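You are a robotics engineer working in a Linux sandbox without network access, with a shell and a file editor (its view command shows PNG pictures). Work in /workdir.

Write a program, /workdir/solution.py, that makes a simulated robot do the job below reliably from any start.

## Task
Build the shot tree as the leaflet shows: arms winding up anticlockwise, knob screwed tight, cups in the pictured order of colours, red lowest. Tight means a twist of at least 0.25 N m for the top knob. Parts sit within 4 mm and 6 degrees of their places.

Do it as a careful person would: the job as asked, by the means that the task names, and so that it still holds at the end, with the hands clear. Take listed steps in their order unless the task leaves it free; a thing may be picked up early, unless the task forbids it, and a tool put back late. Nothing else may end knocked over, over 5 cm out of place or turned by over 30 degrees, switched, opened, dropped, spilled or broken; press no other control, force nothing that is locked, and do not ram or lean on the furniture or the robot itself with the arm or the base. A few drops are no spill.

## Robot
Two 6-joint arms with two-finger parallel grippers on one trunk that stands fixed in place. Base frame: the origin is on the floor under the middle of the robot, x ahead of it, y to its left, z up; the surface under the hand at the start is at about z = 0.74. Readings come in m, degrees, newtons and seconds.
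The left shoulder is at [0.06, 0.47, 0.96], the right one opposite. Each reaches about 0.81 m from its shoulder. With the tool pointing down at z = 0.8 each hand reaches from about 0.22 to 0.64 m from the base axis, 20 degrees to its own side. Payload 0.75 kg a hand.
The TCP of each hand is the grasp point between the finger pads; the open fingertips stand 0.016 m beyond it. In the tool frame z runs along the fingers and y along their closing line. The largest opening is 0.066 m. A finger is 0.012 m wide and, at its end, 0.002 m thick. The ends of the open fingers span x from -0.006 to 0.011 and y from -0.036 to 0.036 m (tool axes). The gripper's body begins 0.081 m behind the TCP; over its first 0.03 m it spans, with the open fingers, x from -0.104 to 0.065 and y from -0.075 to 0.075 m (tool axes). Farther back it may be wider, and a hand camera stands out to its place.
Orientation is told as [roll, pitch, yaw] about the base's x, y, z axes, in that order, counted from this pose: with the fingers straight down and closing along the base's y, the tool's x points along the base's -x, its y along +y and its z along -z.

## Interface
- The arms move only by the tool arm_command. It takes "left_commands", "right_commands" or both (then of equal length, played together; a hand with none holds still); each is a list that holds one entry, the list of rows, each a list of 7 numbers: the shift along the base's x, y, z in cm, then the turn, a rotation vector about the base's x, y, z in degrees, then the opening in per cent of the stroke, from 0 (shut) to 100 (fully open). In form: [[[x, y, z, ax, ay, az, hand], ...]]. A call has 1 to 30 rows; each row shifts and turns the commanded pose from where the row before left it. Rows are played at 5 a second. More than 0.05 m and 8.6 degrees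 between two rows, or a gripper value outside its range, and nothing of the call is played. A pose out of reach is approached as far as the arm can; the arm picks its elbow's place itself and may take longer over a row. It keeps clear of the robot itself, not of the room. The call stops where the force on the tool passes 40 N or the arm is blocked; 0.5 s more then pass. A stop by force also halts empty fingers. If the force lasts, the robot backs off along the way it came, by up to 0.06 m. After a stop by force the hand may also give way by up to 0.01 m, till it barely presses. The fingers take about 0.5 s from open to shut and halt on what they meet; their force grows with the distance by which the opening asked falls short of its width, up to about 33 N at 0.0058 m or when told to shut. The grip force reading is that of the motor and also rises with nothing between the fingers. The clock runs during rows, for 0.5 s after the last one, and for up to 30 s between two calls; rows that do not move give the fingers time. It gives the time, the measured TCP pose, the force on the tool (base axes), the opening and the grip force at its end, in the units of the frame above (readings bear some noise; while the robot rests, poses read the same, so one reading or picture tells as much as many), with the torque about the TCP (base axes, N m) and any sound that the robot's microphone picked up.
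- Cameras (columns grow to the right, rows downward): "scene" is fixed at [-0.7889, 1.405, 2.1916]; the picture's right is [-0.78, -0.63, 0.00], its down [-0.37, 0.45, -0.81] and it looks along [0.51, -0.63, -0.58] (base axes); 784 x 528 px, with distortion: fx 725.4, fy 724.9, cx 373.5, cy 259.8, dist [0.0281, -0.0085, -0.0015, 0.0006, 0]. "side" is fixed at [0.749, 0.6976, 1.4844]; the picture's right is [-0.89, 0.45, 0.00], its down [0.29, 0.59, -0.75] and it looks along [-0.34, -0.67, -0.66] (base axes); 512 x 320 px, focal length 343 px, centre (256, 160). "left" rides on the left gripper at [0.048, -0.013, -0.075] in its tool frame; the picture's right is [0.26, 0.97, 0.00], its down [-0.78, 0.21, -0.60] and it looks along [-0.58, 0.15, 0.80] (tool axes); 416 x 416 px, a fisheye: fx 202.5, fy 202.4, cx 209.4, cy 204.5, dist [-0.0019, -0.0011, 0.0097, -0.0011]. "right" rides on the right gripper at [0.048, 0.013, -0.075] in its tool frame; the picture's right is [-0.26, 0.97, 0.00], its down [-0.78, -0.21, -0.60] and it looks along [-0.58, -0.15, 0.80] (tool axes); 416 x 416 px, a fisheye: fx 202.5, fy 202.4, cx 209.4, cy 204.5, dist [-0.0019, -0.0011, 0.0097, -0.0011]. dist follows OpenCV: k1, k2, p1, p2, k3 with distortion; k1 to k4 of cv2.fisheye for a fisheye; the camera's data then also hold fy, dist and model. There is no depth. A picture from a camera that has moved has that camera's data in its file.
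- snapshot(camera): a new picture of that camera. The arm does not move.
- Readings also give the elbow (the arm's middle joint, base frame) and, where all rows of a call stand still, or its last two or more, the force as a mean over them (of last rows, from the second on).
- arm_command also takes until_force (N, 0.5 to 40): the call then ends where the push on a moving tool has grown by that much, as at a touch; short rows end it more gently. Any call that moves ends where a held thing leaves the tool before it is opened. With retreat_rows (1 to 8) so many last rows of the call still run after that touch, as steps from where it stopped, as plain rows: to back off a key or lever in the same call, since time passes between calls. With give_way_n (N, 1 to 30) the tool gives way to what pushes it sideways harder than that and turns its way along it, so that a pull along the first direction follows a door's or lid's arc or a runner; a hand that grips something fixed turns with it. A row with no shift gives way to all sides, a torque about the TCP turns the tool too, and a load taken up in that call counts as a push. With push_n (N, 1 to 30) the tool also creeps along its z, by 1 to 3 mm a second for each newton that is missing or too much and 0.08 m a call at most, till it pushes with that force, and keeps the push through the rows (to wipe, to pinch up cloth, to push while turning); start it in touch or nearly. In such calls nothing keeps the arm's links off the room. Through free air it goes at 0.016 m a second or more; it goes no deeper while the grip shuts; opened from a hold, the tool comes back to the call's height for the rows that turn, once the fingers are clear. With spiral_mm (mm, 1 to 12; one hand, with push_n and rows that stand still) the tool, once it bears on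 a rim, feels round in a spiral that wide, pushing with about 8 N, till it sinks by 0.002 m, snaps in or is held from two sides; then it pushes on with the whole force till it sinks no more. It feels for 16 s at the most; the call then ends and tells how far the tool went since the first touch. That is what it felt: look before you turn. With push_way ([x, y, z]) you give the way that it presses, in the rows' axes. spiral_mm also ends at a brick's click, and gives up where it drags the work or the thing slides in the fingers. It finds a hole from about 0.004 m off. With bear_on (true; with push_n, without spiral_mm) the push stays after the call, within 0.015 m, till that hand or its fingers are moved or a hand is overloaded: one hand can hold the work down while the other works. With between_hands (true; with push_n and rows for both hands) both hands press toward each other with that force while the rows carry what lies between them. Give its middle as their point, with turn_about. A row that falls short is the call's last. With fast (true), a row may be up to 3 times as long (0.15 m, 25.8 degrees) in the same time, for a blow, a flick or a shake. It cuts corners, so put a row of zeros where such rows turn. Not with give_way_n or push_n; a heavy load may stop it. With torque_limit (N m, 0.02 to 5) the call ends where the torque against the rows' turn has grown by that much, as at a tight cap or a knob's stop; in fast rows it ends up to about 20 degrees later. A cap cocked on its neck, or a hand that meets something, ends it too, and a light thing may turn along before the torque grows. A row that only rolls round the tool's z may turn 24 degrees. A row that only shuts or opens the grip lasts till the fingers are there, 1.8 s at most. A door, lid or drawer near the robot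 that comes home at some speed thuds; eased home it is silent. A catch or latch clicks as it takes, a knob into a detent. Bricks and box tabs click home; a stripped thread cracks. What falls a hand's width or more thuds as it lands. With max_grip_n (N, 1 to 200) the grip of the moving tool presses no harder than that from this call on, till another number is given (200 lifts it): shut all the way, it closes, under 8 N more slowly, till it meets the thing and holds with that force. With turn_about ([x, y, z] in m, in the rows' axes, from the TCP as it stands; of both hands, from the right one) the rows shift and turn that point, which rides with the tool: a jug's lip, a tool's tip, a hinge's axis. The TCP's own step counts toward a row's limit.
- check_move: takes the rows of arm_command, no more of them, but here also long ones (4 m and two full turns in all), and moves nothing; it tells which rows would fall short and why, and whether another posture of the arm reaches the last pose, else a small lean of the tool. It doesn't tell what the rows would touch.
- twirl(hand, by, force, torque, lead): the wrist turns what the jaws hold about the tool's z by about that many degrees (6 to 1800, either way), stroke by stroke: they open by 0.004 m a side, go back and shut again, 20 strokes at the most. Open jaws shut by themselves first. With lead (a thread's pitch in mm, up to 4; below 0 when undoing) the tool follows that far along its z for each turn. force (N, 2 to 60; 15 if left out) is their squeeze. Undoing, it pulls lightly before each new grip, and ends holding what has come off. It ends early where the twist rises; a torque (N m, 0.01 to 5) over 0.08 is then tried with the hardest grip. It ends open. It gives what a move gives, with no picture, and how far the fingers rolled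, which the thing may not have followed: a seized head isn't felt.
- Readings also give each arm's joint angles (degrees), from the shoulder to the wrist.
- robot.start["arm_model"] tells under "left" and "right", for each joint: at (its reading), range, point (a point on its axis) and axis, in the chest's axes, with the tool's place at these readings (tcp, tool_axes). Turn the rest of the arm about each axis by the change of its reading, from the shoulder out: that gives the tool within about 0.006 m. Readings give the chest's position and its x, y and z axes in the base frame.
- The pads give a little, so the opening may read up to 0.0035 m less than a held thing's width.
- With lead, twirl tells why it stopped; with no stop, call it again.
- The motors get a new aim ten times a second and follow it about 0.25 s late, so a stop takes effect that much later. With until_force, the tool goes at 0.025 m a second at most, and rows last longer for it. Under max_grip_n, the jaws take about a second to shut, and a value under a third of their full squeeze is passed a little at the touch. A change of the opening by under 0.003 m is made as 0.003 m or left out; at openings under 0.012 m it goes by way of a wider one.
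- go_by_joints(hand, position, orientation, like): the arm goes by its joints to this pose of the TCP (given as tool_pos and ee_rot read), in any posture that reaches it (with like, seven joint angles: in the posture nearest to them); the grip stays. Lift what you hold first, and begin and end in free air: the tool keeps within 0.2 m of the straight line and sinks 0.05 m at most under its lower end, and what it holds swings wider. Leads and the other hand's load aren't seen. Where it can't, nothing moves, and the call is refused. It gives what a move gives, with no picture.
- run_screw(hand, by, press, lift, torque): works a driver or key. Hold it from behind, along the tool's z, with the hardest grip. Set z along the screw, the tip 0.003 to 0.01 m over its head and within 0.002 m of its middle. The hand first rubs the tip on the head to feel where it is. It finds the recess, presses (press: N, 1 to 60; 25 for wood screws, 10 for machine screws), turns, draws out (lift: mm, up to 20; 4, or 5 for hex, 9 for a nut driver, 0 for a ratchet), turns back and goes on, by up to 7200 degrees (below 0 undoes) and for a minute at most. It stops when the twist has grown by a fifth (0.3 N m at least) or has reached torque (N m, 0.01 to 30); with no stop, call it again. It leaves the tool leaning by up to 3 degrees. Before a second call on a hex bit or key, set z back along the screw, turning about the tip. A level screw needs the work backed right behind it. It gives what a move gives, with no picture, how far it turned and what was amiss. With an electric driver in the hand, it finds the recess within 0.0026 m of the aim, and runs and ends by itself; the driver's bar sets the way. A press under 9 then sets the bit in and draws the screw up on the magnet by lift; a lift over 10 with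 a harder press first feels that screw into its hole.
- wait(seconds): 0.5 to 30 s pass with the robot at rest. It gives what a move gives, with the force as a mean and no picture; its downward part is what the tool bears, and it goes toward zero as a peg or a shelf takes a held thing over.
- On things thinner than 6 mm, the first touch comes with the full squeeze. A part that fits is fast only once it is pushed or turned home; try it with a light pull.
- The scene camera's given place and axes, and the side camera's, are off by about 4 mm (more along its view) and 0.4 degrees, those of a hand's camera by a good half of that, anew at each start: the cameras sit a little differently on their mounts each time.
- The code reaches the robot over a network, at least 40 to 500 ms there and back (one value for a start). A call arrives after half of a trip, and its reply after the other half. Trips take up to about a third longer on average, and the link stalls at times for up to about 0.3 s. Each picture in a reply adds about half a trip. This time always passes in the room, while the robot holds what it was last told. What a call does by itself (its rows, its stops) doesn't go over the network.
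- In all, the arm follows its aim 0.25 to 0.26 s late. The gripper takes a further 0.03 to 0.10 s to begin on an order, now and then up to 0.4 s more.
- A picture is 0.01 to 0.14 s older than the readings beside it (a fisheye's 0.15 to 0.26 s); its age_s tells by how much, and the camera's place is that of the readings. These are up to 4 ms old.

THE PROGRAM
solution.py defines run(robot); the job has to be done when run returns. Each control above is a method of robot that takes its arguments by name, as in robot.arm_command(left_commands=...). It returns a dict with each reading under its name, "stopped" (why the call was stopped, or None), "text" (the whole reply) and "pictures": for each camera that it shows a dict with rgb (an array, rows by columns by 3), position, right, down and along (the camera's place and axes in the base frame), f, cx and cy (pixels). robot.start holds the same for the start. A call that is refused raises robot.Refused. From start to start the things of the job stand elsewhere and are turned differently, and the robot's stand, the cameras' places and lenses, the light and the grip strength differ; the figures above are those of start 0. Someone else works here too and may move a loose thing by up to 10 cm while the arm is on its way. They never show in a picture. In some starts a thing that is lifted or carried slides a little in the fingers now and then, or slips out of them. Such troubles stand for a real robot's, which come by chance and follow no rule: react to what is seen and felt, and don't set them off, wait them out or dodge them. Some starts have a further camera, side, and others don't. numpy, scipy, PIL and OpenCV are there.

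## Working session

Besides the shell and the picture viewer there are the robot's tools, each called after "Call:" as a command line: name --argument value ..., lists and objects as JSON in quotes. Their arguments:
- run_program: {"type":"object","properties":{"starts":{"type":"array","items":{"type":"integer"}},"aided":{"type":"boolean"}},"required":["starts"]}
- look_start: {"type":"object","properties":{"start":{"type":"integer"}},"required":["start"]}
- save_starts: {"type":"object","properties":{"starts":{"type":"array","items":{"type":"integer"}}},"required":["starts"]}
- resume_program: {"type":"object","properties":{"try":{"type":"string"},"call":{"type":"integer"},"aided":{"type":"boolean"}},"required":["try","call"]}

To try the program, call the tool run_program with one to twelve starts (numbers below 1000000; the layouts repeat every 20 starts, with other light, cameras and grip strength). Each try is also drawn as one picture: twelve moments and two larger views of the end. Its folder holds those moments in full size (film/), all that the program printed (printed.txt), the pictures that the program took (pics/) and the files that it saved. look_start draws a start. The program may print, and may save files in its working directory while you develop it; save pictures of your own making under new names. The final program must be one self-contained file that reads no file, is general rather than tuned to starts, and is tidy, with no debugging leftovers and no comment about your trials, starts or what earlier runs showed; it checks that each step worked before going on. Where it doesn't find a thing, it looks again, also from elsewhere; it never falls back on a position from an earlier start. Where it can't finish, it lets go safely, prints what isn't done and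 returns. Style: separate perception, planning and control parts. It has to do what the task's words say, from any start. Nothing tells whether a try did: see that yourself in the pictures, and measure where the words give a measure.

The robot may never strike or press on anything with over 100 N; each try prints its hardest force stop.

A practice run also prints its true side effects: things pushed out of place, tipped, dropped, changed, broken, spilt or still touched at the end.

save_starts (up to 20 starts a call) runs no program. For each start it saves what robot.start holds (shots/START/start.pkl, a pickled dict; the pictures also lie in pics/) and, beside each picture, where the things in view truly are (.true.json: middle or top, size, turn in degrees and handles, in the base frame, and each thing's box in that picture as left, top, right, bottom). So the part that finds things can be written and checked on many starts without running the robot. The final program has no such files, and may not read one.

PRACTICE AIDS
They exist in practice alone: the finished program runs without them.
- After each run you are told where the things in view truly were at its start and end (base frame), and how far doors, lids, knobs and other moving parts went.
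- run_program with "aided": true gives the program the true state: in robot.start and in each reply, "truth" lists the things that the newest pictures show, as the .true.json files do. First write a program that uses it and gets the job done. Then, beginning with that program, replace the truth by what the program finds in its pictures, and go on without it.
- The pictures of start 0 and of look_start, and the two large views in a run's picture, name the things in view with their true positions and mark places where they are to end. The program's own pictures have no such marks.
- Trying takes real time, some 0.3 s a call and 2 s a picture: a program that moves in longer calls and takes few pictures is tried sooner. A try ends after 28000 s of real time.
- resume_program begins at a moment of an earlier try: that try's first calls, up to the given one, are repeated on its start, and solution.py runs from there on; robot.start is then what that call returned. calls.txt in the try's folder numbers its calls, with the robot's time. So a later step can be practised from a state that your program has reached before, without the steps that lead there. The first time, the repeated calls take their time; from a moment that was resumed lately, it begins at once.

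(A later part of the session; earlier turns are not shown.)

```bash
cd /workdir; ls; wc -l src/*.py final.py solution.py; cmp final.py solution.py && echo same
```

```text
__pycache__
a7.py
a8.py
an5.py
an6.py
build.py
dev2.py
dev_cups.py
dev_drop.py
dev_far.py
dev_fault.py
dev_main.py
dev_wedge.py
devlog.py
e1.py
e2.py
e3.py
e4.py
e5.py
e6.py
ed1.py
ed2.py
ed3.py
ed4.py
ed5.py
ed6.py
ed7.py
ed8.py
f0.txt
f1.py
f1.txt
f2.py
f3.py
f4.py
f5.py
f6.py
fa.pkl
fake.py
fb.pkl
final.py
geom.pkl
harness.py
k1.py
k2.py
k3.py
k4.py
k5.py
k6.py
k7.py
k8.py
kin.py
lay.py
mont.py
moves.pkl
old
opt_survey.py
ov
ov.py
p1.py
p2.py
p3.py
p4.py
pics
plot.py
pnp.py
probe.py
q1.py
q2.py
q3
q3.list
q3.log
q3.py
q4.py
q5.py
q6.py
r1.py
r2.py
r3.py
r4.py
r5.py
r6.py
r7.py
replay.py
runs
shots
show.py
solution.py
src
st.py
start0
states
sub.py
synth.py
t2.py
t3.py
t4.py
v
vis.py
w1.py
w2.py
w3.py
w4.py
x1.py
x10.py
x11.py
x12.py
x13.py
x2.py
x3.py
x4.py
x5.py
x6.py
x7.py
x8.py
x9.py
y1.py
y10.py
y11.py
y12.py
y2.py
y3.py
y4.py
y5.py
y5a.txt
y5b.txt
y6.py
y7.py
y8.py
y9.py
y9a.txt
y9b.txt
z.py
z1.py
z2.py
z3.py
z4.py
z5.py
z6.py
z7.py
z8.py
z9.py
   317 src/a_geometry.py
   715 src/b_perception.py
   424 src/c_planning.py
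   101 src/d_control.py
   295 src/e_handling.py
   442 src/f_job.py
  2258 final.py
  2258 solution.py
  6810 total
same
```

```bash
cd /workdir; cat src/a_geometry.py; cat src/c_planning.py
```

```text
"""Builds the shot tree: eight arms up the post, the knob screwed tight, eight cups on the dishes.

Perception calibrates both robot arms against the things on the table and keeps a map of these things.
Planning picks grasps, places to hand things over and free paths on that map.
Control turns joint paths into rows for the robot. The job strings the steps together and checks each.
Lengths are in metres, angles in radians, poses 4 x 4 matrices; z = 0 is the table top.
"""
import itertools
from collections import Counter, namedtuple
from functools import partial

import cv2
import numpy as np
from scipy.optimize import least_squares
from scipy.sparse.csgraph import dijkstra
from scipy.spatial import ConvexHull
from scipy.spatial.transform import Rotation

MM = 1e-3
DEG = np.pi / 180
TURN = 2 * np.pi
UP = np.array([0.0, 0.0, 1.0])
SIDES = {"right": -1, "left": 1}
COLOUR_ORDER = ["red", "orange", "yellow", "green", "teal", "blue", "purple", "pink"]


class Trouble(Exception):
    """A step did not work."""


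# ======================================================================================================
# Geometry
# ======================================================================================================

def rot(axis, angle):
    """Rotation matrices about a coordinate axis (0, 1 or 2) for one angle or an array of them."""
    angle = np.asarray(angle, float)
    i, j = (axis + 1) % 3, (axis + 2) % 3
    R = np.zeros(angle.shape + (3, 3))
    R[..., axis, axis] = 1
    R[..., i, i] = R[..., j, j] = np.cos(angle)
    R[..., j, i] = np.sin(angle)
    R[..., i, j] = -np.sin(angle)
    return R


def pose(R=np.eye(3), p=(0, 0, 0)):
    R, p = np.asarray(R, float), np.asarray(p, float)
    T = np.zeros(np.broadcast_shapes(R.shape[:-2], p.shape[:-1]) + (4, 4))
    T[..., :3, :3], T[..., :3, 3], T[..., 3, 3] = R, p, 1
    return T


def flat_pose(x, y, yaw=0.0, z=0.0):
    return pose(rot(2, yaw), (x, y, z))


def raised(T, height):
    """The pose moved up by a height, or by each of an array of heights."""
    return pose(p=np.multiply.outer(height, UP)) @ T


def invert(T):
    return np.linalg.inv(T)


def moved(T, points):
    return points @ np.swapaxes(T[..., :3, :3], -1, -2) + T[..., None, :3, 3]


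def from_twist(x):
    return pose(cv2.Rodrigues(np.array(x[3:], float))[0], x[:3])


def to_twist(T):
    return np.r_[T[:3, 3], Rotation.from_matrix(T[:3, :3]).as_rotvec()]


def adjoint(T):
    """Carries a small twist from the frame T into the frame that T is given in."""
    A = np.zeros((6, 6))
    A[:3, :3] = A[3:, 3:] = T[:3, :3]
    A[:3, 3:] = np.cross(T[:3, 3], T[:3, :3].T).T
    return A


def unit(v):
    return v / (np.linalg.norm(v, axis=-1, keepdims=True) + 1e-12)


def wrap(angle, period=TURN):
    return (angle + period / 2) % period - period / 2


def yaw_of(T):
    return np.arctan2(T[1, 0], T[0, 0])


def tilt_of(T):
    return np.arccos(np.clip(T[..., 2, 2], -1, 1))


def between(A, B, shares):
    """Poses on the straight way from A to B."""
    turn = Rotation.from_matrix(B[:3, :3] @ A[:3, :3].T).as_rotvec()
    return pose(Rotation.from_rotvec(np.outer(shares, turn)).as_matrix() @ A[:3, :3],
                A[:3, 3] + np.outer(shares, B[:3, 3] - A[:3, 3]))


def apart(A, B):
    """Distance and angle between two poses."""
    twist = to_twist(invert(A) @ B)
    return np.linalg.norm(twist[:3]), np.linalg.norm(twist[3:])


def eased(rows):
    """Shares of a way, one a row, that start and end slowly."""
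    t = np.arange(1, rows + 1) / rows
    return t - np.sin(TURN * t) / (3 * np.pi)


def spread(shift, turn):
    """Covariance of a twist; shift in mm and turn in degrees, each one number or three."""
    return np.diag(np.r_[np.ones(3) * shift * MM, np.ones(3) * turn * DEG] ** 2)


# ======================================================================================================
# The robot's build
# ======================================================================================================

TABLE_HEIGHT = 0.74
SHOULDER = {side: np.array([0.06, 0.47 * sign, 0.96 - TABLE_HEIGHT]) for side, sign in SIDES.items()}
UPPER_ARM, ELBOW_KINK = np.hypot(0.3, 0.05955), np.arctan2(0.05955, 0.3)
FOREARM, WRIST_TO_TCP = 0.3, 0.1997
JOINT_MIN = np.array([-110, -95, 25, -150, 12, -171]) * DEG
JOINT_MAX = np.array([110, 70, 168, 150, 122, 171]) * DEG
FINGERS_DOWN = np.diag([-1.0, 1.0, -1.0])
FLANGE_TO_TOOL = rot(1, np.pi / 2)
TRUNK_EDGE = np.array([0.182, 0.135])  # x and z of the upper front edge that the robot keeps its hands off
STROKE = 0.066
PINCH = np.array([0.004, 0.0, 0.012])  # where the fingertips touch a thing, in the tool frame


def forward(side, q):
    """Elbow, wrist and tool pose for joint angles q[..., 6]."""
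    swing = rot(2, q[..., 0])
    elbow = SHOULDER[side] + UPPER_ARM * (swing @ rot(1, q[..., 1] + ELBOW_KINK))[..., 2]
    forearm = swing @ rot(1, q[..., 1] + q[..., 2] - np.pi / 2)
    wrist = elbow + FOREARM * forearm[..., 0]
    flange = forearm @ rot(0, q[..., 3]) @ rot(1, q[..., 4]) @ rot(0, q[..., 5])
    return elbow, wrist, pose(flange @ FLANGE_TO_TOOL, wrist + WRIST_TO_TCP * flange[..., 0])


def inverse(side, T):
    """Joint angles for tool poses T[..., 4, 4]; a pose out of reach gives a straight elbow."""
    wrist = T[..., :3, 3] - WRIST_TO_TCP * T[..., :3, 2] - SHOULDER[side]
    out, height = np.hypot(wrist[..., 0], wrist[..., 1]), wrist[..., 2]
    span = np.hypot(out, height)
    bend = np.arccos(np.clip((UPPER_ARM ** 2 + span ** 2 - FOREARM ** 2) / (2 * UPPER_ARM * span), -1, 1))
    lean = np.arctan2(out, height) - bend
    dip = np.arctan2(UPPER_ARM * np.cos(lean) - height, out - UPPER_ARM * np.sin(lean))
    swing = np.arctan2(wrist[..., 1], wrist[..., 0])
    M = np.swapaxes(rot(2, swing) @ rot(1, dip), -1, -2) @ T[..., :3, :3] @ FLANGE_TO_TOOL.T
    return np.stack([swing, lean - ELBOW_KINK, dip + np.pi / 2 - lean + ELBOW_KINK,
                     np.arctan2(M[..., 1, 0], -M[..., 2, 0]), np.arccos(np.clip(M[..., 0, 0], -1, 1)),
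                     np.arctan2(M[..., 0, 1], M[..., 0, 2])], -1)


def within_limits(q):
    return ((q >= JOINT_MIN) & (q <= JOINT_MAX)).all(-1)


def gravity_levers(side, q):
    """How strongly the arm's weight loads each joint, as lever lengths."""
    elbow, wrist, tool = forward(side, q)
    out = rot(2, q[..., 0])[..., 0]
    forearm = unit(wrist - elbow)
    hand = 0.05 * tool[..., :3, 2]
    at_elbow = wrist - elbow + hand
    at_shoulder = at_elbow + 1.5 * (elbow - SHOULDER[side])
    pitch_axis = unit(np.cross(forearm, hand))
    zero = np.zeros(q.shape[:-1])
    return np.stack([zero, (at_shoulder * out).sum(-1), (at_elbow * out).sum(-1),
                     -np.cross(forearm, hand)[..., 2], -np.cross(pitch_axis, hand)[..., 2], zero], -1)


def leaning(azimuth, tilt, camera_on_top):
    """Tool orientation whose fingers lean by tilt toward an azimuth and close along a level line."""
    return rot(2, azimuth) @ rot(1, -np.asarray(tilt)) @ FINGERS_DOWN @ rot(2, np.pi * np.asarray(camera_on_top))


def pinching(point, R):
    """Tool pose with orientation R that has its fingertips at a point."""
    return pose(R, point - R @ PINCH)


def swung(angle):
    """A turn about the line between the fingertips, in the tool's frame."""
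    return pinching(PINCH, rot(1, angle))


# Balls (x, y, z, radius; mm) that cover a finger, with y counted outward from its pad, and the rest of a hand.
FINGER_BALLS = MM * np.array([
    (4, 2, 11, 5), (3, 4, -1, 8), (2, 7, -16, 11), (-7, 10, -33, 11), (11, 10, -33, 11),
    (-11, 16, -54, 15), (15, 16, -54, 15), (0, 20, -72, 18)])
BODY_BALLS = MM * np.array(
    [(x, y, -97, 19) for x in (-12, 12) for y in (-60, -30, 0, 30, 60)]
    + [(0, y, -127, 28) for y in (-45, 0, 45)] + [(0, 0, -160, 38), (0, 0, -200, 40)]
    + [(-88, -8, -113, 26), (-88, 8, -113, 26), (-50, 0, -112, 20), (47, -12, -90, 19), (47, 12, -90, 19)])
# Convex pieces of a finger (mm) as the hand's own camera sees it.
FINGER_OUTLINE = [MM * np.array(piece) for piece in (
    [(x, y, 16) for x in (-2, 9.5) for y in (0, 2)] + [(x, y, -46) for x in (-21, 24) for y in (2.5, 24)],
    [(x, y, z) for x, z in ((-25, -46), (26, -44), (29, -55), (26, -72), (-25, -72)) for y in (5, 30)])]
RAIL_EDGE = MM * np.linspace((-30, -150, -63), (-30, 150, -63), 41)  # the hand's body hides all that is below it


def hand_balls(opening):
    finger = FINGER_BALLS + (0, opening / 2, 0, 0)
    return np.vstack([finger, finger * (1, -1, 1, 1), BODY_BALLS])


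# ======================================================================================================
# The parts' shapes
# ======================================================================================================

BASE_RADIUS, BASE_HEIGHT, FIRST_SEAT = 0.078, 0.012, 0.0335
POST_FLAT, POST_SHOULDER, POST_TOP, STUD_TOP = 0.012, 0.1945, 0.2005, 0.214
RING_FLAT, BORE_FLAT, RING_HEIGHT = 0.018, 0.01235, 0.021
ARM_LENGTH, DISH_RADIUS, DISH_HEIGHT, DISH_FLOOR = 0.098, 0.023, 0.014, 0.004
CUP_FOOT, CUP_RIM, CUP_HEIGHT = 0.017, 0.0225, 0.056
KNOB_RADIUS, KNURL_HEIGHT, KNOB_HEIGHT, THREAD_PITCH = 0.018, 0.013, 0.0365, 0.00125
FACET, CROWN = np.pi / 4, ARM_LENGTH + DISH_RADIUS

# layers: groups of convex pieces, later groups in front; hole: the two mouths of a bore;
# creases: sharp edges (both ends and both faces' normals);
# drums: upright cylinders (x, bottom, top, radius, bore) that fill the part.
Shape = namedtuple("Shape", "name layers hole creases drums centre")


def circle(radius, z, x=0.0, corners=32, phase=0.0):
    a = (np.arange(corners) + phase) * TURN / corners
    return np.c_[x + radius * np.cos(a), radius * np.sin(a), np.full(corners, z)]


def octagon(flat, z):
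    return circle(flat / np.cos(FACET / 2), z, corners=8, phase=0.5)


def lathe(*profile, x=0.0, corners=32):
    return np.vstack([circle(radius, z, x, corners) for radius, z in profile])


def creases_of(piece):
    hull = ConvexHull(piece)
    normals = hull.equations[:, :3]
    return np.array([(*piece[np.delete(hull.simplices[face], k)], normals[face], normals[other])
                     for face, others in enumerate(hull.neighbors) for k, other in enumerate(others)
                     if face < other and normals[face] @ normals[other] < 0.95])


RING = np.vstack([octagon(RING_FLAT, 0), octagon(RING_FLAT, RING_HEIGHT)])
BORE = (octagon(BORE_FLAT, 0), octagon(BORE_FLAT, RING_HEIGHT))
POST = np.vstack([octagon(POST_FLAT, FIRST_SEAT), octagon(POST_FLAT, POST_SHOULDER), octagon(0.009, POST_TOP)])
NO_CREASES = np.zeros((0, 4, 3))
ARM = Shape(
    "arm",
    [[RING, np.array(list(itertools.product((RING_FLAT, ARM_LENGTH - 0.022), (-0.005, 0.005), (0, 0.008)))),
      lathe((DISH_RADIUS, 0), (DISH_RADIUS, DISH_HEIGHT), x=ARM_LENGTH)]],
    BORE,
    np.array([c for c in creases_of(RING) if c[:2, 2].min() > 0]
             + [(a, b, UP, unit(-(a + b) * (1, 1, 0))) for a, b in zip(BORE[1], np.roll(BORE[1], 1, 0))]),
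    np.array([(0, 0, RING_HEIGHT, 0.019, 0.0128), (ARM_LENGTH, 0, DISH_HEIGHT, DISH_RADIUS, 0)]
             + [(x, 0, 0.008, 0.006, 0) for x in (0.025, 0.036, 0.047, 0.058, 0.069)]),
    np.array([0.05, 0, 0.008]))
CUP = Shape(
    "cup", [[lathe((CUP_FOOT, 0), (CUP_RIM, CUP_HEIGHT))]], (), NO_CREASES,
    np.array([(0, 0, 0.02, 0.019, 0), (0, 0.02, 0.04, 0.021, 0), (0, 0.04, CUP_HEIGHT, CUP_RIM, 0)]),
    np.array([0, 0, 0.03]))
KNOB = Shape(
    "knob",
    [[lathe((KNOB_RADIUS, 0), (KNOB_RADIUS, KNURL_HEIGHT)),
      lathe((0.0073, KNURL_HEIGHT), (0.0122, 0.0287), (0.00785, KNOB_HEIGHT))]], (), NO_CREASES,
    np.array([(0, 0, KNURL_HEIGHT, KNOB_RADIUS, 0), (0, KNURL_HEIGHT, KNOB_HEIGHT, 0.0122, 0)]),
    np.array([0, 0, 0.013]))
TREE = Shape(
    "tree",
    [[lathe((BASE_RADIUS, 0), (BASE_RADIUS, BASE_HEIGHT), corners=64)],
     [POST, lathe((0.004, POST_TOP), (0.004, STUD_TOP), corners=16)]], (),
    np.array([c for c in creases_of(POST) if c[:2, 2].max() > FIRST_SEAT]),
    np.array([(0, 0, BASE_HEIGHT, BASE_RADIUS, 0), (0, 0, FIRST_SEAT, 0.019, 0), (0, 0, POST_TOP, 0.0125, 0),
              (0, 0, STUD_TOP, 0.004, 0)]),
    np.array([0, 0, 0.006]))
IN_DISH = flat_pose(ARM_LENGTH, 0, 0, DISH_FLOOR)


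def seat(level):
    """Pose of the arm on that level (0 is the lowest) in the frame of the base."""
    return flat_pose(0, 0, level * FACET, FIRST_SEAT + level * RING_HEIGHT)


def resting(shape, R):
    """The poses in which a part with the orientations R touches the table."""
    return pose(R, np.multiply.outer(-(R[..., 2, :] @ np.vstack(shape.layers[0]).T).min(-1), UP))


def balls_of(shape):
    """Balls (x, y, z, radius) that roughly cover a part."""
    x, bottom, top, radius, _ = shape.drums.T
    half = np.minimum(radius, (top - bottom) / 2 + 0.002)
    balls = []
    for k in range(len(x)):
        inner = radius[k] - half[k]
        centres = circle(inner, (bottom[k] + top[k]) / 2, x[k], 6 if inner > 0.002 else 1)
        balls.append(np.c_[centres, np.full(len(centres), half[k])])
    return np.vstack(balls)




# ======================================================================================================
# Planning
# ======================================================================================================

LIFT, CUP_LIFT, KNOB_LIFT = 0.055, 0.035, 0.027  # straight ways up from the table, a dish and the stud
CLOSE_MARGIN, TRAVEL_MARGIN = 0.003, 0.025
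SIDE_ROOM = 0.635  # how far to either side the arms go, unless parts lie farther out
EASY = 3.5  # the highest cost of a move that is made without looking for a way round
PARK = np.array([0, -30, 110, 0, 90, 0]) * DEG
# Postures of the right arm that see the whole table from above and tell all joint offsets apart.
SURVEY = DEG * np.array([
    (11, 43, 36, 54, 102, 143), (2, 36, 52, 57, 116, 25), (-15, -18, 129, 60, 74, -3), (15, 7, 81, 12, 93, -145),
    (72, 40, 45, -48, 76, -162), (51, -13, 129, -92, 33, -117), (58, 32, 54, -36, 92, -65),
    (56, 36, 49, -54, 117, -27)])

Grasp = np.dtype([("tool", float, (4, 4)), ("width", float), ("cost", float)])  # tool in the part's frame
# Poses of which a part is to reach one, the straight way down to it, and the turns that it is given there.
Goal = namedtuple("Goal", "poses lift turns", defaults=(LIFT, (0,)))
Move = namedtuple("Move", "cost side grasp pose")
NO_MOVE = Move(np.inf, None, None, None)


def mirrored(side, q):
    """A posture of the right arm, for either arm."""
    return q * (1 if side == "right" else np.array([-1, 1, 1, -1, 1, -1]))


def grasps_at(point, width, azimuths, tilts, best_tilt, cost_below=None, cost_on_top=None):
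    """Grasps round a point, angles in degrees, with the camera below and on top if given a cost for it."""
    cameras = [(on_top, cost) for on_top, cost in enumerate((cost_below, cost_on_top)) if cost is not None]
    return np.array([(pinching(np.array(point), leaning(azimuth * DEG, tilt * DEG, on_top)), width,
                      cost + ((tilt - best_tilt) / 25) ** 2)
                     for azimuth in azimuths for tilt in tilts for on_top, cost in cameras], Grasp)
< truncated lines 353-487 >
...[:, :3])[..., ::2] - TRUNK_EDGE).max(2) - balls[:, 3]
        return np.minimum(gaps.min(1), trunk.min(1)), (z - radii).min(1)

    def clearance(self, q, opening, load=None):
        return np.minimum(*self.gaps(q, opening, load))

    def rate(self, tools, opening, lift=LIFT):
        """Costs of coming straight down to tool poses[n]; infinite where the hand cannot."""
        q = self.world.readings(self.side, raised(tools, np.linspace(0, lift, 4)[:, None]))
        good = within_limits(q).all(0) & (np.abs(np.diff(q, axis=0)).max((0, 2)) < 20 * DEG)
        gap = np.where(good, np.inf, 0)
        for level in q:
            left = np.flatnonzero(gap > CLOSE_MARGIN)
            for some in np.array_split(left, len(left) // 300 + 1):
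                to_things, to_table = self.gaps(level[some], opening)
                gap[some] = np.minimum.reduce([gap[some], to_things, np.where(to_table > 0.002, np.inf, 0)])
        costs = strain(q).max(0) + 3 * ramp(gap, 0.016, CLOSE_MARGIN) ** 2
        for T in self.shunned:
            near = np.linalg.norm(tools[:, :3, 3] - T[:3, 3], axis=1) < 0.09
            costs += 1.5 * near * ((tools[:, :3, :3] * T[:3, :3]).sum((1, 2)) > 1 + 2 * np.cos(20 * DEG))
        return np.where(gap > CLOSE_MARGIN, costs, np.inf)

    def rate_grasps(self, grasps, goal):
        """Costs [grasp, pose] of holding a part at each of a goal's poses."""
        costs = np.zeros((len(grasps), len(goal.poses)))
        for width, turn in itertools.product(np.unique(grasps["width"]), goal.turns):
            alike = grasps["width"] == width
            tools = (goal.poses @ flat_pose(0, 0, turn) @ grasps["tool"][alike, None]).reshape(-1, 4, 4)
            _, distinct, back = np.unique(tools.round(4).reshape(-1, 16) + 0.0, True, True, axis=0)
            rated = self.rate(tools[distinct], opening_for(width), goal.lift)
            costs[alike] = np.maximum(costs[alike], rated[back].reshape(-1, len(goal.poses)))
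        return costs

    def route(self, start, goal, opening, load=None):
        """Waypoints of a free way in joint space; a narrower one if there is no other."""
        for margin, count in ((TRAVEL_MARGIN, 120), (0.017, 400)):
            waypoints = self.search(start, goal, opening, load, margin, count)
            if waypoints is not None:
                return waypoints
        self.shunned.append(self.world.tool(self.side, goal))
        raise Trouble(f"no free way for the {self.side} arm")

    def search(self, start, goal, opening, load, margin, count):
        """Searches a roadmap of so many scattered postures, whose edges are checked only when wanted."""
        ends = np.array([start, goal])
        tools = self.world.tool(self.side, ends)
        over = self.world.readings(self.side, raised(tools, np.array([0.04, 0.09, 0.16, 0.25])[:, None]))
        back = self.world.readings(self.side, tools @ raised(np.eye(4), -np.array([0.06, 0.14])[:, None]))
        aside = self.world.readings(self.side, pose(p=circle(0.06, 0.01, corners=8)) @ tools[0])
        near = np.vstack([*over, *back, aside])
        random = np.random.default_rng(0)
        scattered = start + random.uniform(0, 1, (count, 1)) * (goal - start)
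        scattered += random.normal((0, -15, 0, 0, 0, 0), (10, 15, 15, 15, 15, 15), (count, 6)) * DEG
        nodes = np.vstack([near, scattered, mirrored(self.side, np.vstack([SURVEY, PARK]))])
        nodes = nodes[within_limits(nodes)]
        end_gaps = np.minimum(self.clearance(ends, opening, load), margin) - 0.002

        def free(q):
            to_ends = np.linalg.norm(self.world.tool(self.side, q)[:, None, :3, 3] - tools[:, :3, 3], axis=2)
            return self.clearance(q, opening, load) > np.minimum((end_gaps + 0.15 * to_ends).min(1), margin)

        nodes = np.vstack([ends, nodes[free(nodes)]])
        steps = np.abs(nodes[:, None] - nodes) * (1, 1, 0.8, 0.5, 0.5, 0.35)
        lengths, checked = np.linalg.norm(steps, axis=2) + 0.15, set()
        for _ in range(3 * count):
            distances, previous = dijkstra(lengths, indices=1, return_predecessors=True)
            if np.isinf(distances[0]):
                break
            path = [0]
            while path[-1] != 1:
                path.append(previous[path[-1]])
            for i, j in sorted(set(zip(path, path[1:])) - checked):
                if not free(np.linspace(nodes[i], nodes[j], int(steps[i, j].sum() / (1.2 * DEG)) + 3)).all():
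                    lengths[i, j] = lengths[j, i] = np.inf
                    break
                checked.add((i, j))
            else:
                return nodes[path[1:]]
        return None


class Planner:
    """Chooses hands, grasps, places to put things down and places to look from."""

    def __init__(self, world):
        self.world, self.extent = world, Extent()
        self.shunned = {side: [] for side in SIDES}  # tool poses at which something went wrong

    def room(self, side, without=(), extra=()):
        return Room(self, side, Drums([*self.world.placed(without), *extra]))

    def finished_tree(self):
        """The shapes and poses that the tree will be made of."""
        T = self.world.bodies[0].local
        return [(TREE, T)] + [(shape, T @ seat(level) @ offset)
                              for level in range(8) for shape, offset in ((ARM, np.eye(4)), (CUP, IN_DISH))]

    def access(self, body, without=(), extra=()):
        """The easiest way to take hold of a part, were some others gone and some extra shapes there."""
        T, best = self.world.pose(body), NO_MOVE
        grasps = grasps_for(body.shape, T) if body.awry() else GRASPS[body.shape.name]
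        for side in SIDES:
            costs = grasps["cost"] + self.room(side, [body, *without], extra).rate_grasps(grasps, Goal(T[None]))[:, 0]
            if costs.min(initial=np.inf) < best.cost:
                best = Move(costs.min(), side, grasps[costs.argmin()], T)
        return best

    def shut_in(self, body):
        """Whether the finished tree would leave the hands no easy way to a part."""
        return self.access(body, self.world.bodies, self.finished_tree()).cost > EASY

    def blockers(self, body):
        """The loose parts that keep the hands from a part."""
        loose = [other for other in self.world.loose() if other is not body]
        cost, side, grasp, T = self.access(body, loose)
        if side is None or self.access(body).cost < cost + EASY:
            return []
        return [other for other in loose if Room(self, side, Drums([(other.shape, other.local)])).rate_grasps(
            grasp[None], Goal(T[None]))[0, 0] > cost + 0.5]

    def holds(self, body, side, grasps, goal=None):
        """The grasps that work at a goal, or where the part is, with that cost added, and the best pose of each."""
        goal = goal or Goal(self.world.pose(body)[None])
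        costs = self.room(side, [body]).rate_grasps(grasps, goal)
        good = np.isfinite(costs.min(1))
        usable = grasps[good]
        usable["cost"] += costs.min(1)[good]
        return usable, goal.poses[costs.argmin(1)[good]]

    def direct(self, body, grasps, goal, fetch=True):
        """The best way for one hand to hold a part at a goal, and to fetch it from where it is."""
        best = NO_MOVE
        for side in SIDES:
            usable, poses = self.holds(body, side, self.holds(body, side, grasps)[0] if fetch else grasps, goal)
            if len(usable) and usable["cost"].min() < best.cost:
                k = usable["cost"].argmin()
                best = Move(usable["cost"][k], side, usable[k], poses[k])
        return best

    def stroke(self, knob):
        """The best arc for a hand to turn the knob through at a time, and the hold for it."""
        T = self.world.pose(knob)
        holds = {arc: self.direct(knob, SCREWING_GRASPS, Goal(T[None], KNOB_LIFT, clockwise(arc)), False)
                 for arc in np.array([40, 60, 80, 100]) * DEG}
        return min(holds.items(), key=lambda item: item[1].cost + 250 * DEG / item[0])

    def free_spots(self, body, rest, fall=0.0):
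        """Poses on the table, grouped by place, at which a part stands clear of all else and of the tree's reach."""
        balls, drums = balls_of(body.shape), self.world.drums([body])
        tree = self.world.bodies[0]
        post, crown = tree.local[:2, 3], CROWN + (0.1 if tree.lost else 0.012)
        centred = flat_pose(*-moved(rest, body.shape.centre[None])[0, :2]) @ rest
        footprint = moved(centred, balls[:, :3])
        radii = balls[:, 3] + fall * footprint[:, 2] * np.sin(tilt_of(rest))  # a tipped part needs room to fall
        footprint[:, 2] = 0.01
        for x, y in itertools.product(np.arange(0.28, 0.6, 0.035), np.arange(-0.49, 0.5, 0.035)):
            turns = all_round(flat_pose(x, y))
            points = moved(turns, footprint)
            gaps = np.minimum.reduce([drums.distance(points, 0.12) - 0.02, self.extent.inside(points),
                                      np.linalg.norm(points[..., :2] - post, axis=2) - crown])
            good = (gaps - radii).min(1) > 0
            if good.any():
                yield turns[good] @ centred

    def relay(self, body, grasps, goal):
        """The best first leg of taking a part to a goal by way of a stop on the table, or else of two stops."""
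        all_grasps = GRASPS[body.shape.name]
        first = {side: self.holds(body, side, all_grasps)[0] for side in SIDES}
        second = {side: self.holds(body, side, grasps, goal)[0] for side in SIDES}
        leg = self.stopover(body, first, second)
        if leg.side is None:
            leg = self.stopover(body, first, {side: all_grasps for side in SIDES if len(second[side])})
            leg = leg._replace(cost=leg.cost + EASY)
        return leg if leg.side else self.rescue(body)

    def stopover(self, body, first, second, rest=np.eye(4)):
        """The best move with one of the first grasps to a spot at which one of the second can take the part."""
        first, second = ({side: g[np.argsort(g["cost"])[:most]] for side, g in legs.items() if len(g)}
                         for legs, most in ((first, 30), (second, 100)))
        if not first or not second:
            return NO_MOVE
        rooms = {side: self.room(side, [body], self.finished_tree()) for side in SIDES}
        shoulders = np.array([SHOULDER[min(legs, key=lambda s: legs[s]["cost"][0])] for legs in (first, second)])
        spots = sorted(self.free_spots(body, rest), key=lambda poses: (np.linalg.norm(
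            moved(poses[0], body.shape.centre[None]) - shoulders, axis=1) ** 4).sum())
        best, workable = NO_MOVE, 0
        for poses in spots:
            onward = np.min([(rooms[side].rate_grasps(g, Goal(poses)) + g["cost"][:, None]).min(0)
                             for side, g in second.items()], 0)
            poses, onward = poses[np.isfinite(onward)], onward[np.isfinite(onward)]
            for side, g in first.items() if len(poses) else ():
                costs = rooms[side].rate_grasps(g, Goal(poses)) + g["cost"][:, None] + onward
                k, n = np.unravel_index(costs.argmin(), costs.shape)
                workable += np.isfinite(costs[k, n])
                if costs[k, n] < best.cost:
                    best = Move(costs[k, n], side, g[k], poses[n])
            if workable >= 8:
                break
        return best

    def way_down(self, body, side, grasp, rest):
        """The move to the nearest free spot at which a hand can easily leave a part in the pose rest."""
        here = self.world.pose(body)[:3, 3]
        for fall in (0.7, 0.35, 0.0):
            for poses in sorted(self.free_spots(body, rest, fall), key=lambda p: np.linalg.norm(p[0, :3, 3] - here)):
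                usable, best = self.holds(body, side, grasp[None], Goal(poses))
                if len(usable) and usable["cost"][0] < grasp["cost"] + 1:
                    return Move(usable["cost"][0], side, grasp, best[0])
        return NO_MOVE

    def rescue(self, body, first=None):
        """The best move, with any grasp or one of the first, that rights a part or lays it where that can be done."""
        shape = body.shape
        first = first or {side: self.holds(body, side, grasps_for(shape, self.world.pose(body)))[0] for side in SIDES}
        options = [(grasp["cost"] + cost, cost < NOT_RIGHTED, side, grasp, rest) for side in first
                   for grasp in first[side] for rest, cost in zip(*ways_to_rest(shape, grasp))]
        for cost, righted, side, grasp, rest in sorted(options, key=lambda option: option[0])[:6]:
            if righted:
                move = self.way_down(body, side, grasp, rest)
            else:
                onward = grasps_for(shape, rest)
                onward["cost"] += [ways_to_rest(shape, g)[1].min(initial=np.inf) for g in onward]
                move = self.stopover(body, {side: grasp[None]}, {other: onward for other in SIDES}, rest)
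            if move.side:
                return move._replace(cost=cost + EASY)
        return NO_MOVE

    def tree_turn(self, tree, cups):
        """Which facet of the post to give the lowest arm so that the cups are easiest to set."""
        def cost(T):
            placed, total = [(TREE, T)] + [(ARM, T @ seat(level)) for level in range(8)], 0
            for level, cup in enumerate(cups):
                goal = T @ seat(level) @ IN_DISH
                nearer = "left" if cup.local[1, 3] > 0 else "right"
                grasps = GRASPS["cup"][::2]
                costs = {side: Room(self, side, Drums(placed)).rate_grasps(grasps, Goal(goal[None]))[:, 0]
                         for side in SIDES}
                total += min((costs[side] + grasps["cost"]).min(initial=20) + (side != nearer) for side in SIDES)
                placed.append((CUP, goal))
            return total

        return min(np.arange(8) * FACET, key=lambda turn: cost(tree.local @ flat_pose(0, 0, turn)))

    def viewpoints(self, side, point, distance, steepness):
        """Free postures from which the camera sees a point about so, with their azimuths, the easiest first."""
        azimuth, tilt, steeper, farther = np.array(list(itertools.product(
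            np.array(ALL_ROUND) * DEG, np.array([0, 15, 30]) * DEG, np.array([0, -10, 10]) * DEG, (0, 0.15, 0.3)))).T
        R = leaning(azimuth, tilt + 45 * DEG - steepness - steeper, False)
        eyes = point - distance * (1 + farther[:, None]) * (rot(2, azimuth) @ rot(1, steepness + steeper))[..., 0]
        q = self.world.readings(side, pose(R, eyes - R @ self.world.mounts[side][:3, 3]))
        good = np.flatnonzero(within_limits(q))
        good = good[self.room(side).clearance(q[good], STROKE) > TRAVEL_MARGIN]
        hidden = self.world.drums().hide(eyes, point + 0.045 * UP, 0.008)
        good = good[np.argsort((strain(q) + 0.5 * tilt + 2 * np.abs(steeper) + 3 * farther + 1.5 * hidden)[good])]
        return q[good], azimuth[good]
```

```bash
cd /workdir; sed -n 30,175p src/c_planning.py
```

```text
def grasps_at(point, width, azimuths, tilts, best_tilt, cost_below=None, cost_on_top=None):
    """Grasps round a point, angles in degrees, with the camera below and on top if given a cost for it."""
    cameras = [(on_top, cost) for on_top, cost in enumerate((cost_below, cost_on_top)) if cost is not None]
    return np.array([(pinching(np.array(point), leaning(azimuth * DEG, tilt * DEG, on_top)), width,
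                      cost + ((tilt - best_tilt) / 25) ** 2)
                     for azimuth in azimuths for tilt in tilts for on_top, cost in cameras], Grasp)


def opening_for(width):
    return np.minimum(width + 0.017, STROKE)


ALL_ROUND = range(0, 360, 15)
RING_FLATS = (0, 45, -45, 135, -135, 180)
ROUND_DISH = [azimuth for azimuth in ALL_ROUND if abs(wrap(azimuth, 180)) <= 60]
THREADING_GRASPS = grasps_at((0, 0, 0.011), 2 * RING_FLAT, RING_FLATS, range(10, 45, 4), 28, cost_on_top=0)
TILTS = (5, 15, 25, 33, 40, 46, 50, 54, 60)
GRASPS = {
    "arm": np.r_[grasps_at((0, 0, 0.011), 2 * RING_FLAT, RING_FLATS, TILTS, 20, 0, 0.3),
                 grasps_at((0, 0, 0.0165), 2 * RING_FLAT, (90, -90), TILTS, 20, 1.2, 1.5),
                 grasps_at((ARM_LENGTH, 0, 0.0095), 2 * DISH_RADIUS, ROUND_DISH, TILTS, 20, 0.7, 1)],
    "cup": grasps_at((0, 0, 0.038), 0.043, ALL_ROUND, range(0, 61, 10), 25, 0, 1.5),
    "knob": grasps_at((0, 0, 0.009), 2 * KNOB_RADIUS, ALL_ROUND, TILTS, 15, 0, 1.5)}
SCREWING_GRASPS = grasps_at((0, 0, 0.009), 2 * KNOB_RADIUS, ALL_ROUND, range(8, 41, 4), 15, 0)
STRAIGHTENING_GRASPS = grasps_at((ARM_LENGTH, 0, 0.008), 2 * DISH_RADIUS,
                                 [a for a in ROUND_DISH if abs(wrap(a, 180)) <= 45], TILTS, 20, 0, 0.5)
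# Orientations of a hand that sets a part down, and the tilts up to which a part that is let go of falls upright.
ATTITUDES = np.array([rot(0, roll * DEG) @ leaning(0, tilt * DEG, on_top)
                      for roll in (0, 38, -38) for tilt in range(0, 61, 15) for on_top in (False, True)])
RIGHTS_ITSELF = {"arm": 61 * DEG, "cup": 16 * DEG, "knob": 35 * DEG}
NOT_RIGHTED = 25  # the cost of leaving a part lying


def pinches(point, width, azimuths, R=np.eye(3)):
    """Grasps from all directions about some closing lines, which R turns out of the level."""
    grasps = grasps_at(R.T @ point, width, azimuths, range(0, 360, 15), 0, 0, 0)
    grasps["tool"], grasps["cost"] = pose(R) @ grasps["tool"], 0
    return grasps


ON_ITS_SIDE = rot(0, np.pi / 2)
ANY_GRASPS = {
    "arm": np.r_[pinches((0, 0, 0.0105), 2 * RING_FLAT, (0, 45, -45)),
                 pinches((ARM_LENGTH, 0, 0.007), 2 * DISH_RADIUS, (0, 30, -30, 60, -60)),
                 pinches((0.047, 0, 0.004), 0.008, (0,), ON_ITS_SIDE),
                 pinches((0, 0.013, 0.0105), RING_HEIGHT, (0,), ON_ITS_SIDE),
                 pinches((0, -0.013, 0.0105), RING_HEIGHT, (0,), ON_ITS_SIDE)],
    "cup": pinches((0, 0, 0.038), 0.043, range(0, 180, 15)),
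    "knob": pinches((0, 0, 0.007), 2 * KNOB_RADIUS, range(0, 180, 15))}


def awkwardness(tools):
    """A cost for hands that lean far or close along a sloping line."""
    return ((np.pi - tilt_of(tools)) / (50 * DEG)) ** 2 + (tools[..., 2, 1] / 0.22) ** 2


def grasps_for(shape, T):
    """Of all grasps, those that a hand coming straight down can take on a part that lies in the pose T."""
    grasps, part = ANY_GRASPS[shape.name].copy(), Drums([(shape, T)])
    grasps["cost"] = awkwardness(T @ grasps["tool"])

    def fits(grasp):
        hand, tools = hand_balls(opening_for(grasp["width"])), raised(T @ grasp["tool"], np.linspace(0, LIFT, 8))
        return tilt_of(tools[0]) > 105 * DEG and (part.distance(moved(tools, hand[:, :3])) > hand[:, 3]).all()

    return grasps[[grasp["cost"] < 9 and fits(grasp) for grasp in grasps]]


def ways_to_rest(shape, grasp):
    """Poses in which a hand with that grasp can leave a part on the table, and their costs."""
    rests = resting(shape, np.r_[np.eye(3)[None], ATTITUDES @ grasp["tool"][:3, :3].T])
    tools, hand = rests @ grasp["tool"], hand_balls(opening_for(grasp["width"]))
    centres = moved(rests, shape.centre[None])[:, 0, 2]
    free = (moved(tools, hand[:, :3])[..., 2] - hand[:, 3] > 0.003).all(1) & (tilt_of(tools) > 115 * DEG)
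    free &= moved(tools, PINCH[None])[:, 0, 2] > centres - 0.01  # else the part would fall onto the hand
    tilts = tilt_of(rests)
    costs = 0.25 * awkwardness(tools) + 60 * centres + 2 * tilts + NOT_RIGHTED * (tilts > RIGHTS_ITSELF[shape.name])
    return rests[free], costs[free]


def all_round(T):
    """The pose turned about its own upright axis in even steps."""
    return T @ pose(rot(2, np.array(ALL_ROUND) * DEG))


def clockwise(angle):
    return 0, -angle / 2, -angle


def strain(q):
    """A cost for postures near the joints' limits or near a singular one."""
    room = np.minimum(q - JOINT_MIN, JOINT_MAX - q) / DEG
    return (ramp(room, np.array([8, 10, 20, 15, 20, 8]), 0) ** 2).sum(-1) * 1.5


class Extent:
    """The part of the table that the parts were found on. The leaflet leans back somewhere beyond it."""

    def __init__(self):
        self.y = np.linspace(-0.7, 0.7, 71)
        self.far, self.near = np.full(len(self.y), 0.62), 0.3
        self.right, self.left = -0.4, 0.4

    def include(self, body):
        balls = balls_of(body.shape)
        x, y, _ = moved(body.local, balls[:, :3]).T
        aside = np.maximum(np.abs(self.y[:, None] - y) - 0.1, 0)
        self.far = np.maximum(self.far, (x + balls[:, 3] + 0.035 - aside).max(1))
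        self.near = min(self.near, (x - balls[:, 3]).min())
        self.right, self.left = min(self.right, (y - balls[:, 3]).min()), max(self.left, (y + balls[:, 3]).max())

    def inside(self, points):
        """How far points lie inside the part of the table that is fit for putting things down."""
        x, y = points[..., 0], points[..., 1]
        return np.minimum.reduce([x - self.near, 0.63 - x, y - self.right, self.left - y])

    def off_walls(self, y):
        """Distance to walls that may stand close beside the arms or the outermost parts."""
        return np.minimum(y - min(self.right - 0.08, -SIDE_ROOM), max(self.left + 0.08, SIDE_ROOM) - y)


class Room:
    """What one robot arm has to keep clear of, as the map has it now."""

    def __init__(self, planner, side, drums):
        self.world, self.extent, self.shunned = planner.world, planner.extent, planner.shunned[side]
        self.side, self.drums = side, drums

    def gaps(self, q, opening, load=None):
        """Least gaps to all else and to the table for postures q[n, 6]; load: balls in the tool's frame."""
        elbow, wrist, as_read = forward(self.side, q)
        hand = hand_balls(opening)
        balls = hand if load is None else np.vstack([hand, load])
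        points = np.concatenate([moved(self.world.tool(self.side, q), balls[:, :3]),
                                 np.stack([elbow, (elbow + wrist) / 2], 1)], 1)
        radii = np.r_[balls[:, 3], 0.04, 0.04]
        x, y, z = np.moveaxis(points, 2, 0)
        leaflet = np.interp(y, self.extent.y, self.extent.far) + 0.5 * z - x
        parked_arm = np.maximum(0.36 + SIDES[self.side] * y, x - 0.42)
        gaps = np.minimum.reduce([self.drums.distance(points), leaflet, parked_arm, self.extent.off_walls(y)]) - radii
        trunk = (moved(as_read, balls[:, :3])[..., ::2] - TRUNK_EDGE).max(2) - balls[:, 3]
        return np.minimum(gaps.min(1), trunk.min(1)), (z - radii).min(1)

    def clearance(self, q, opening, load=None):
        return np.minimum(*self.gaps(q, opening, load))
```

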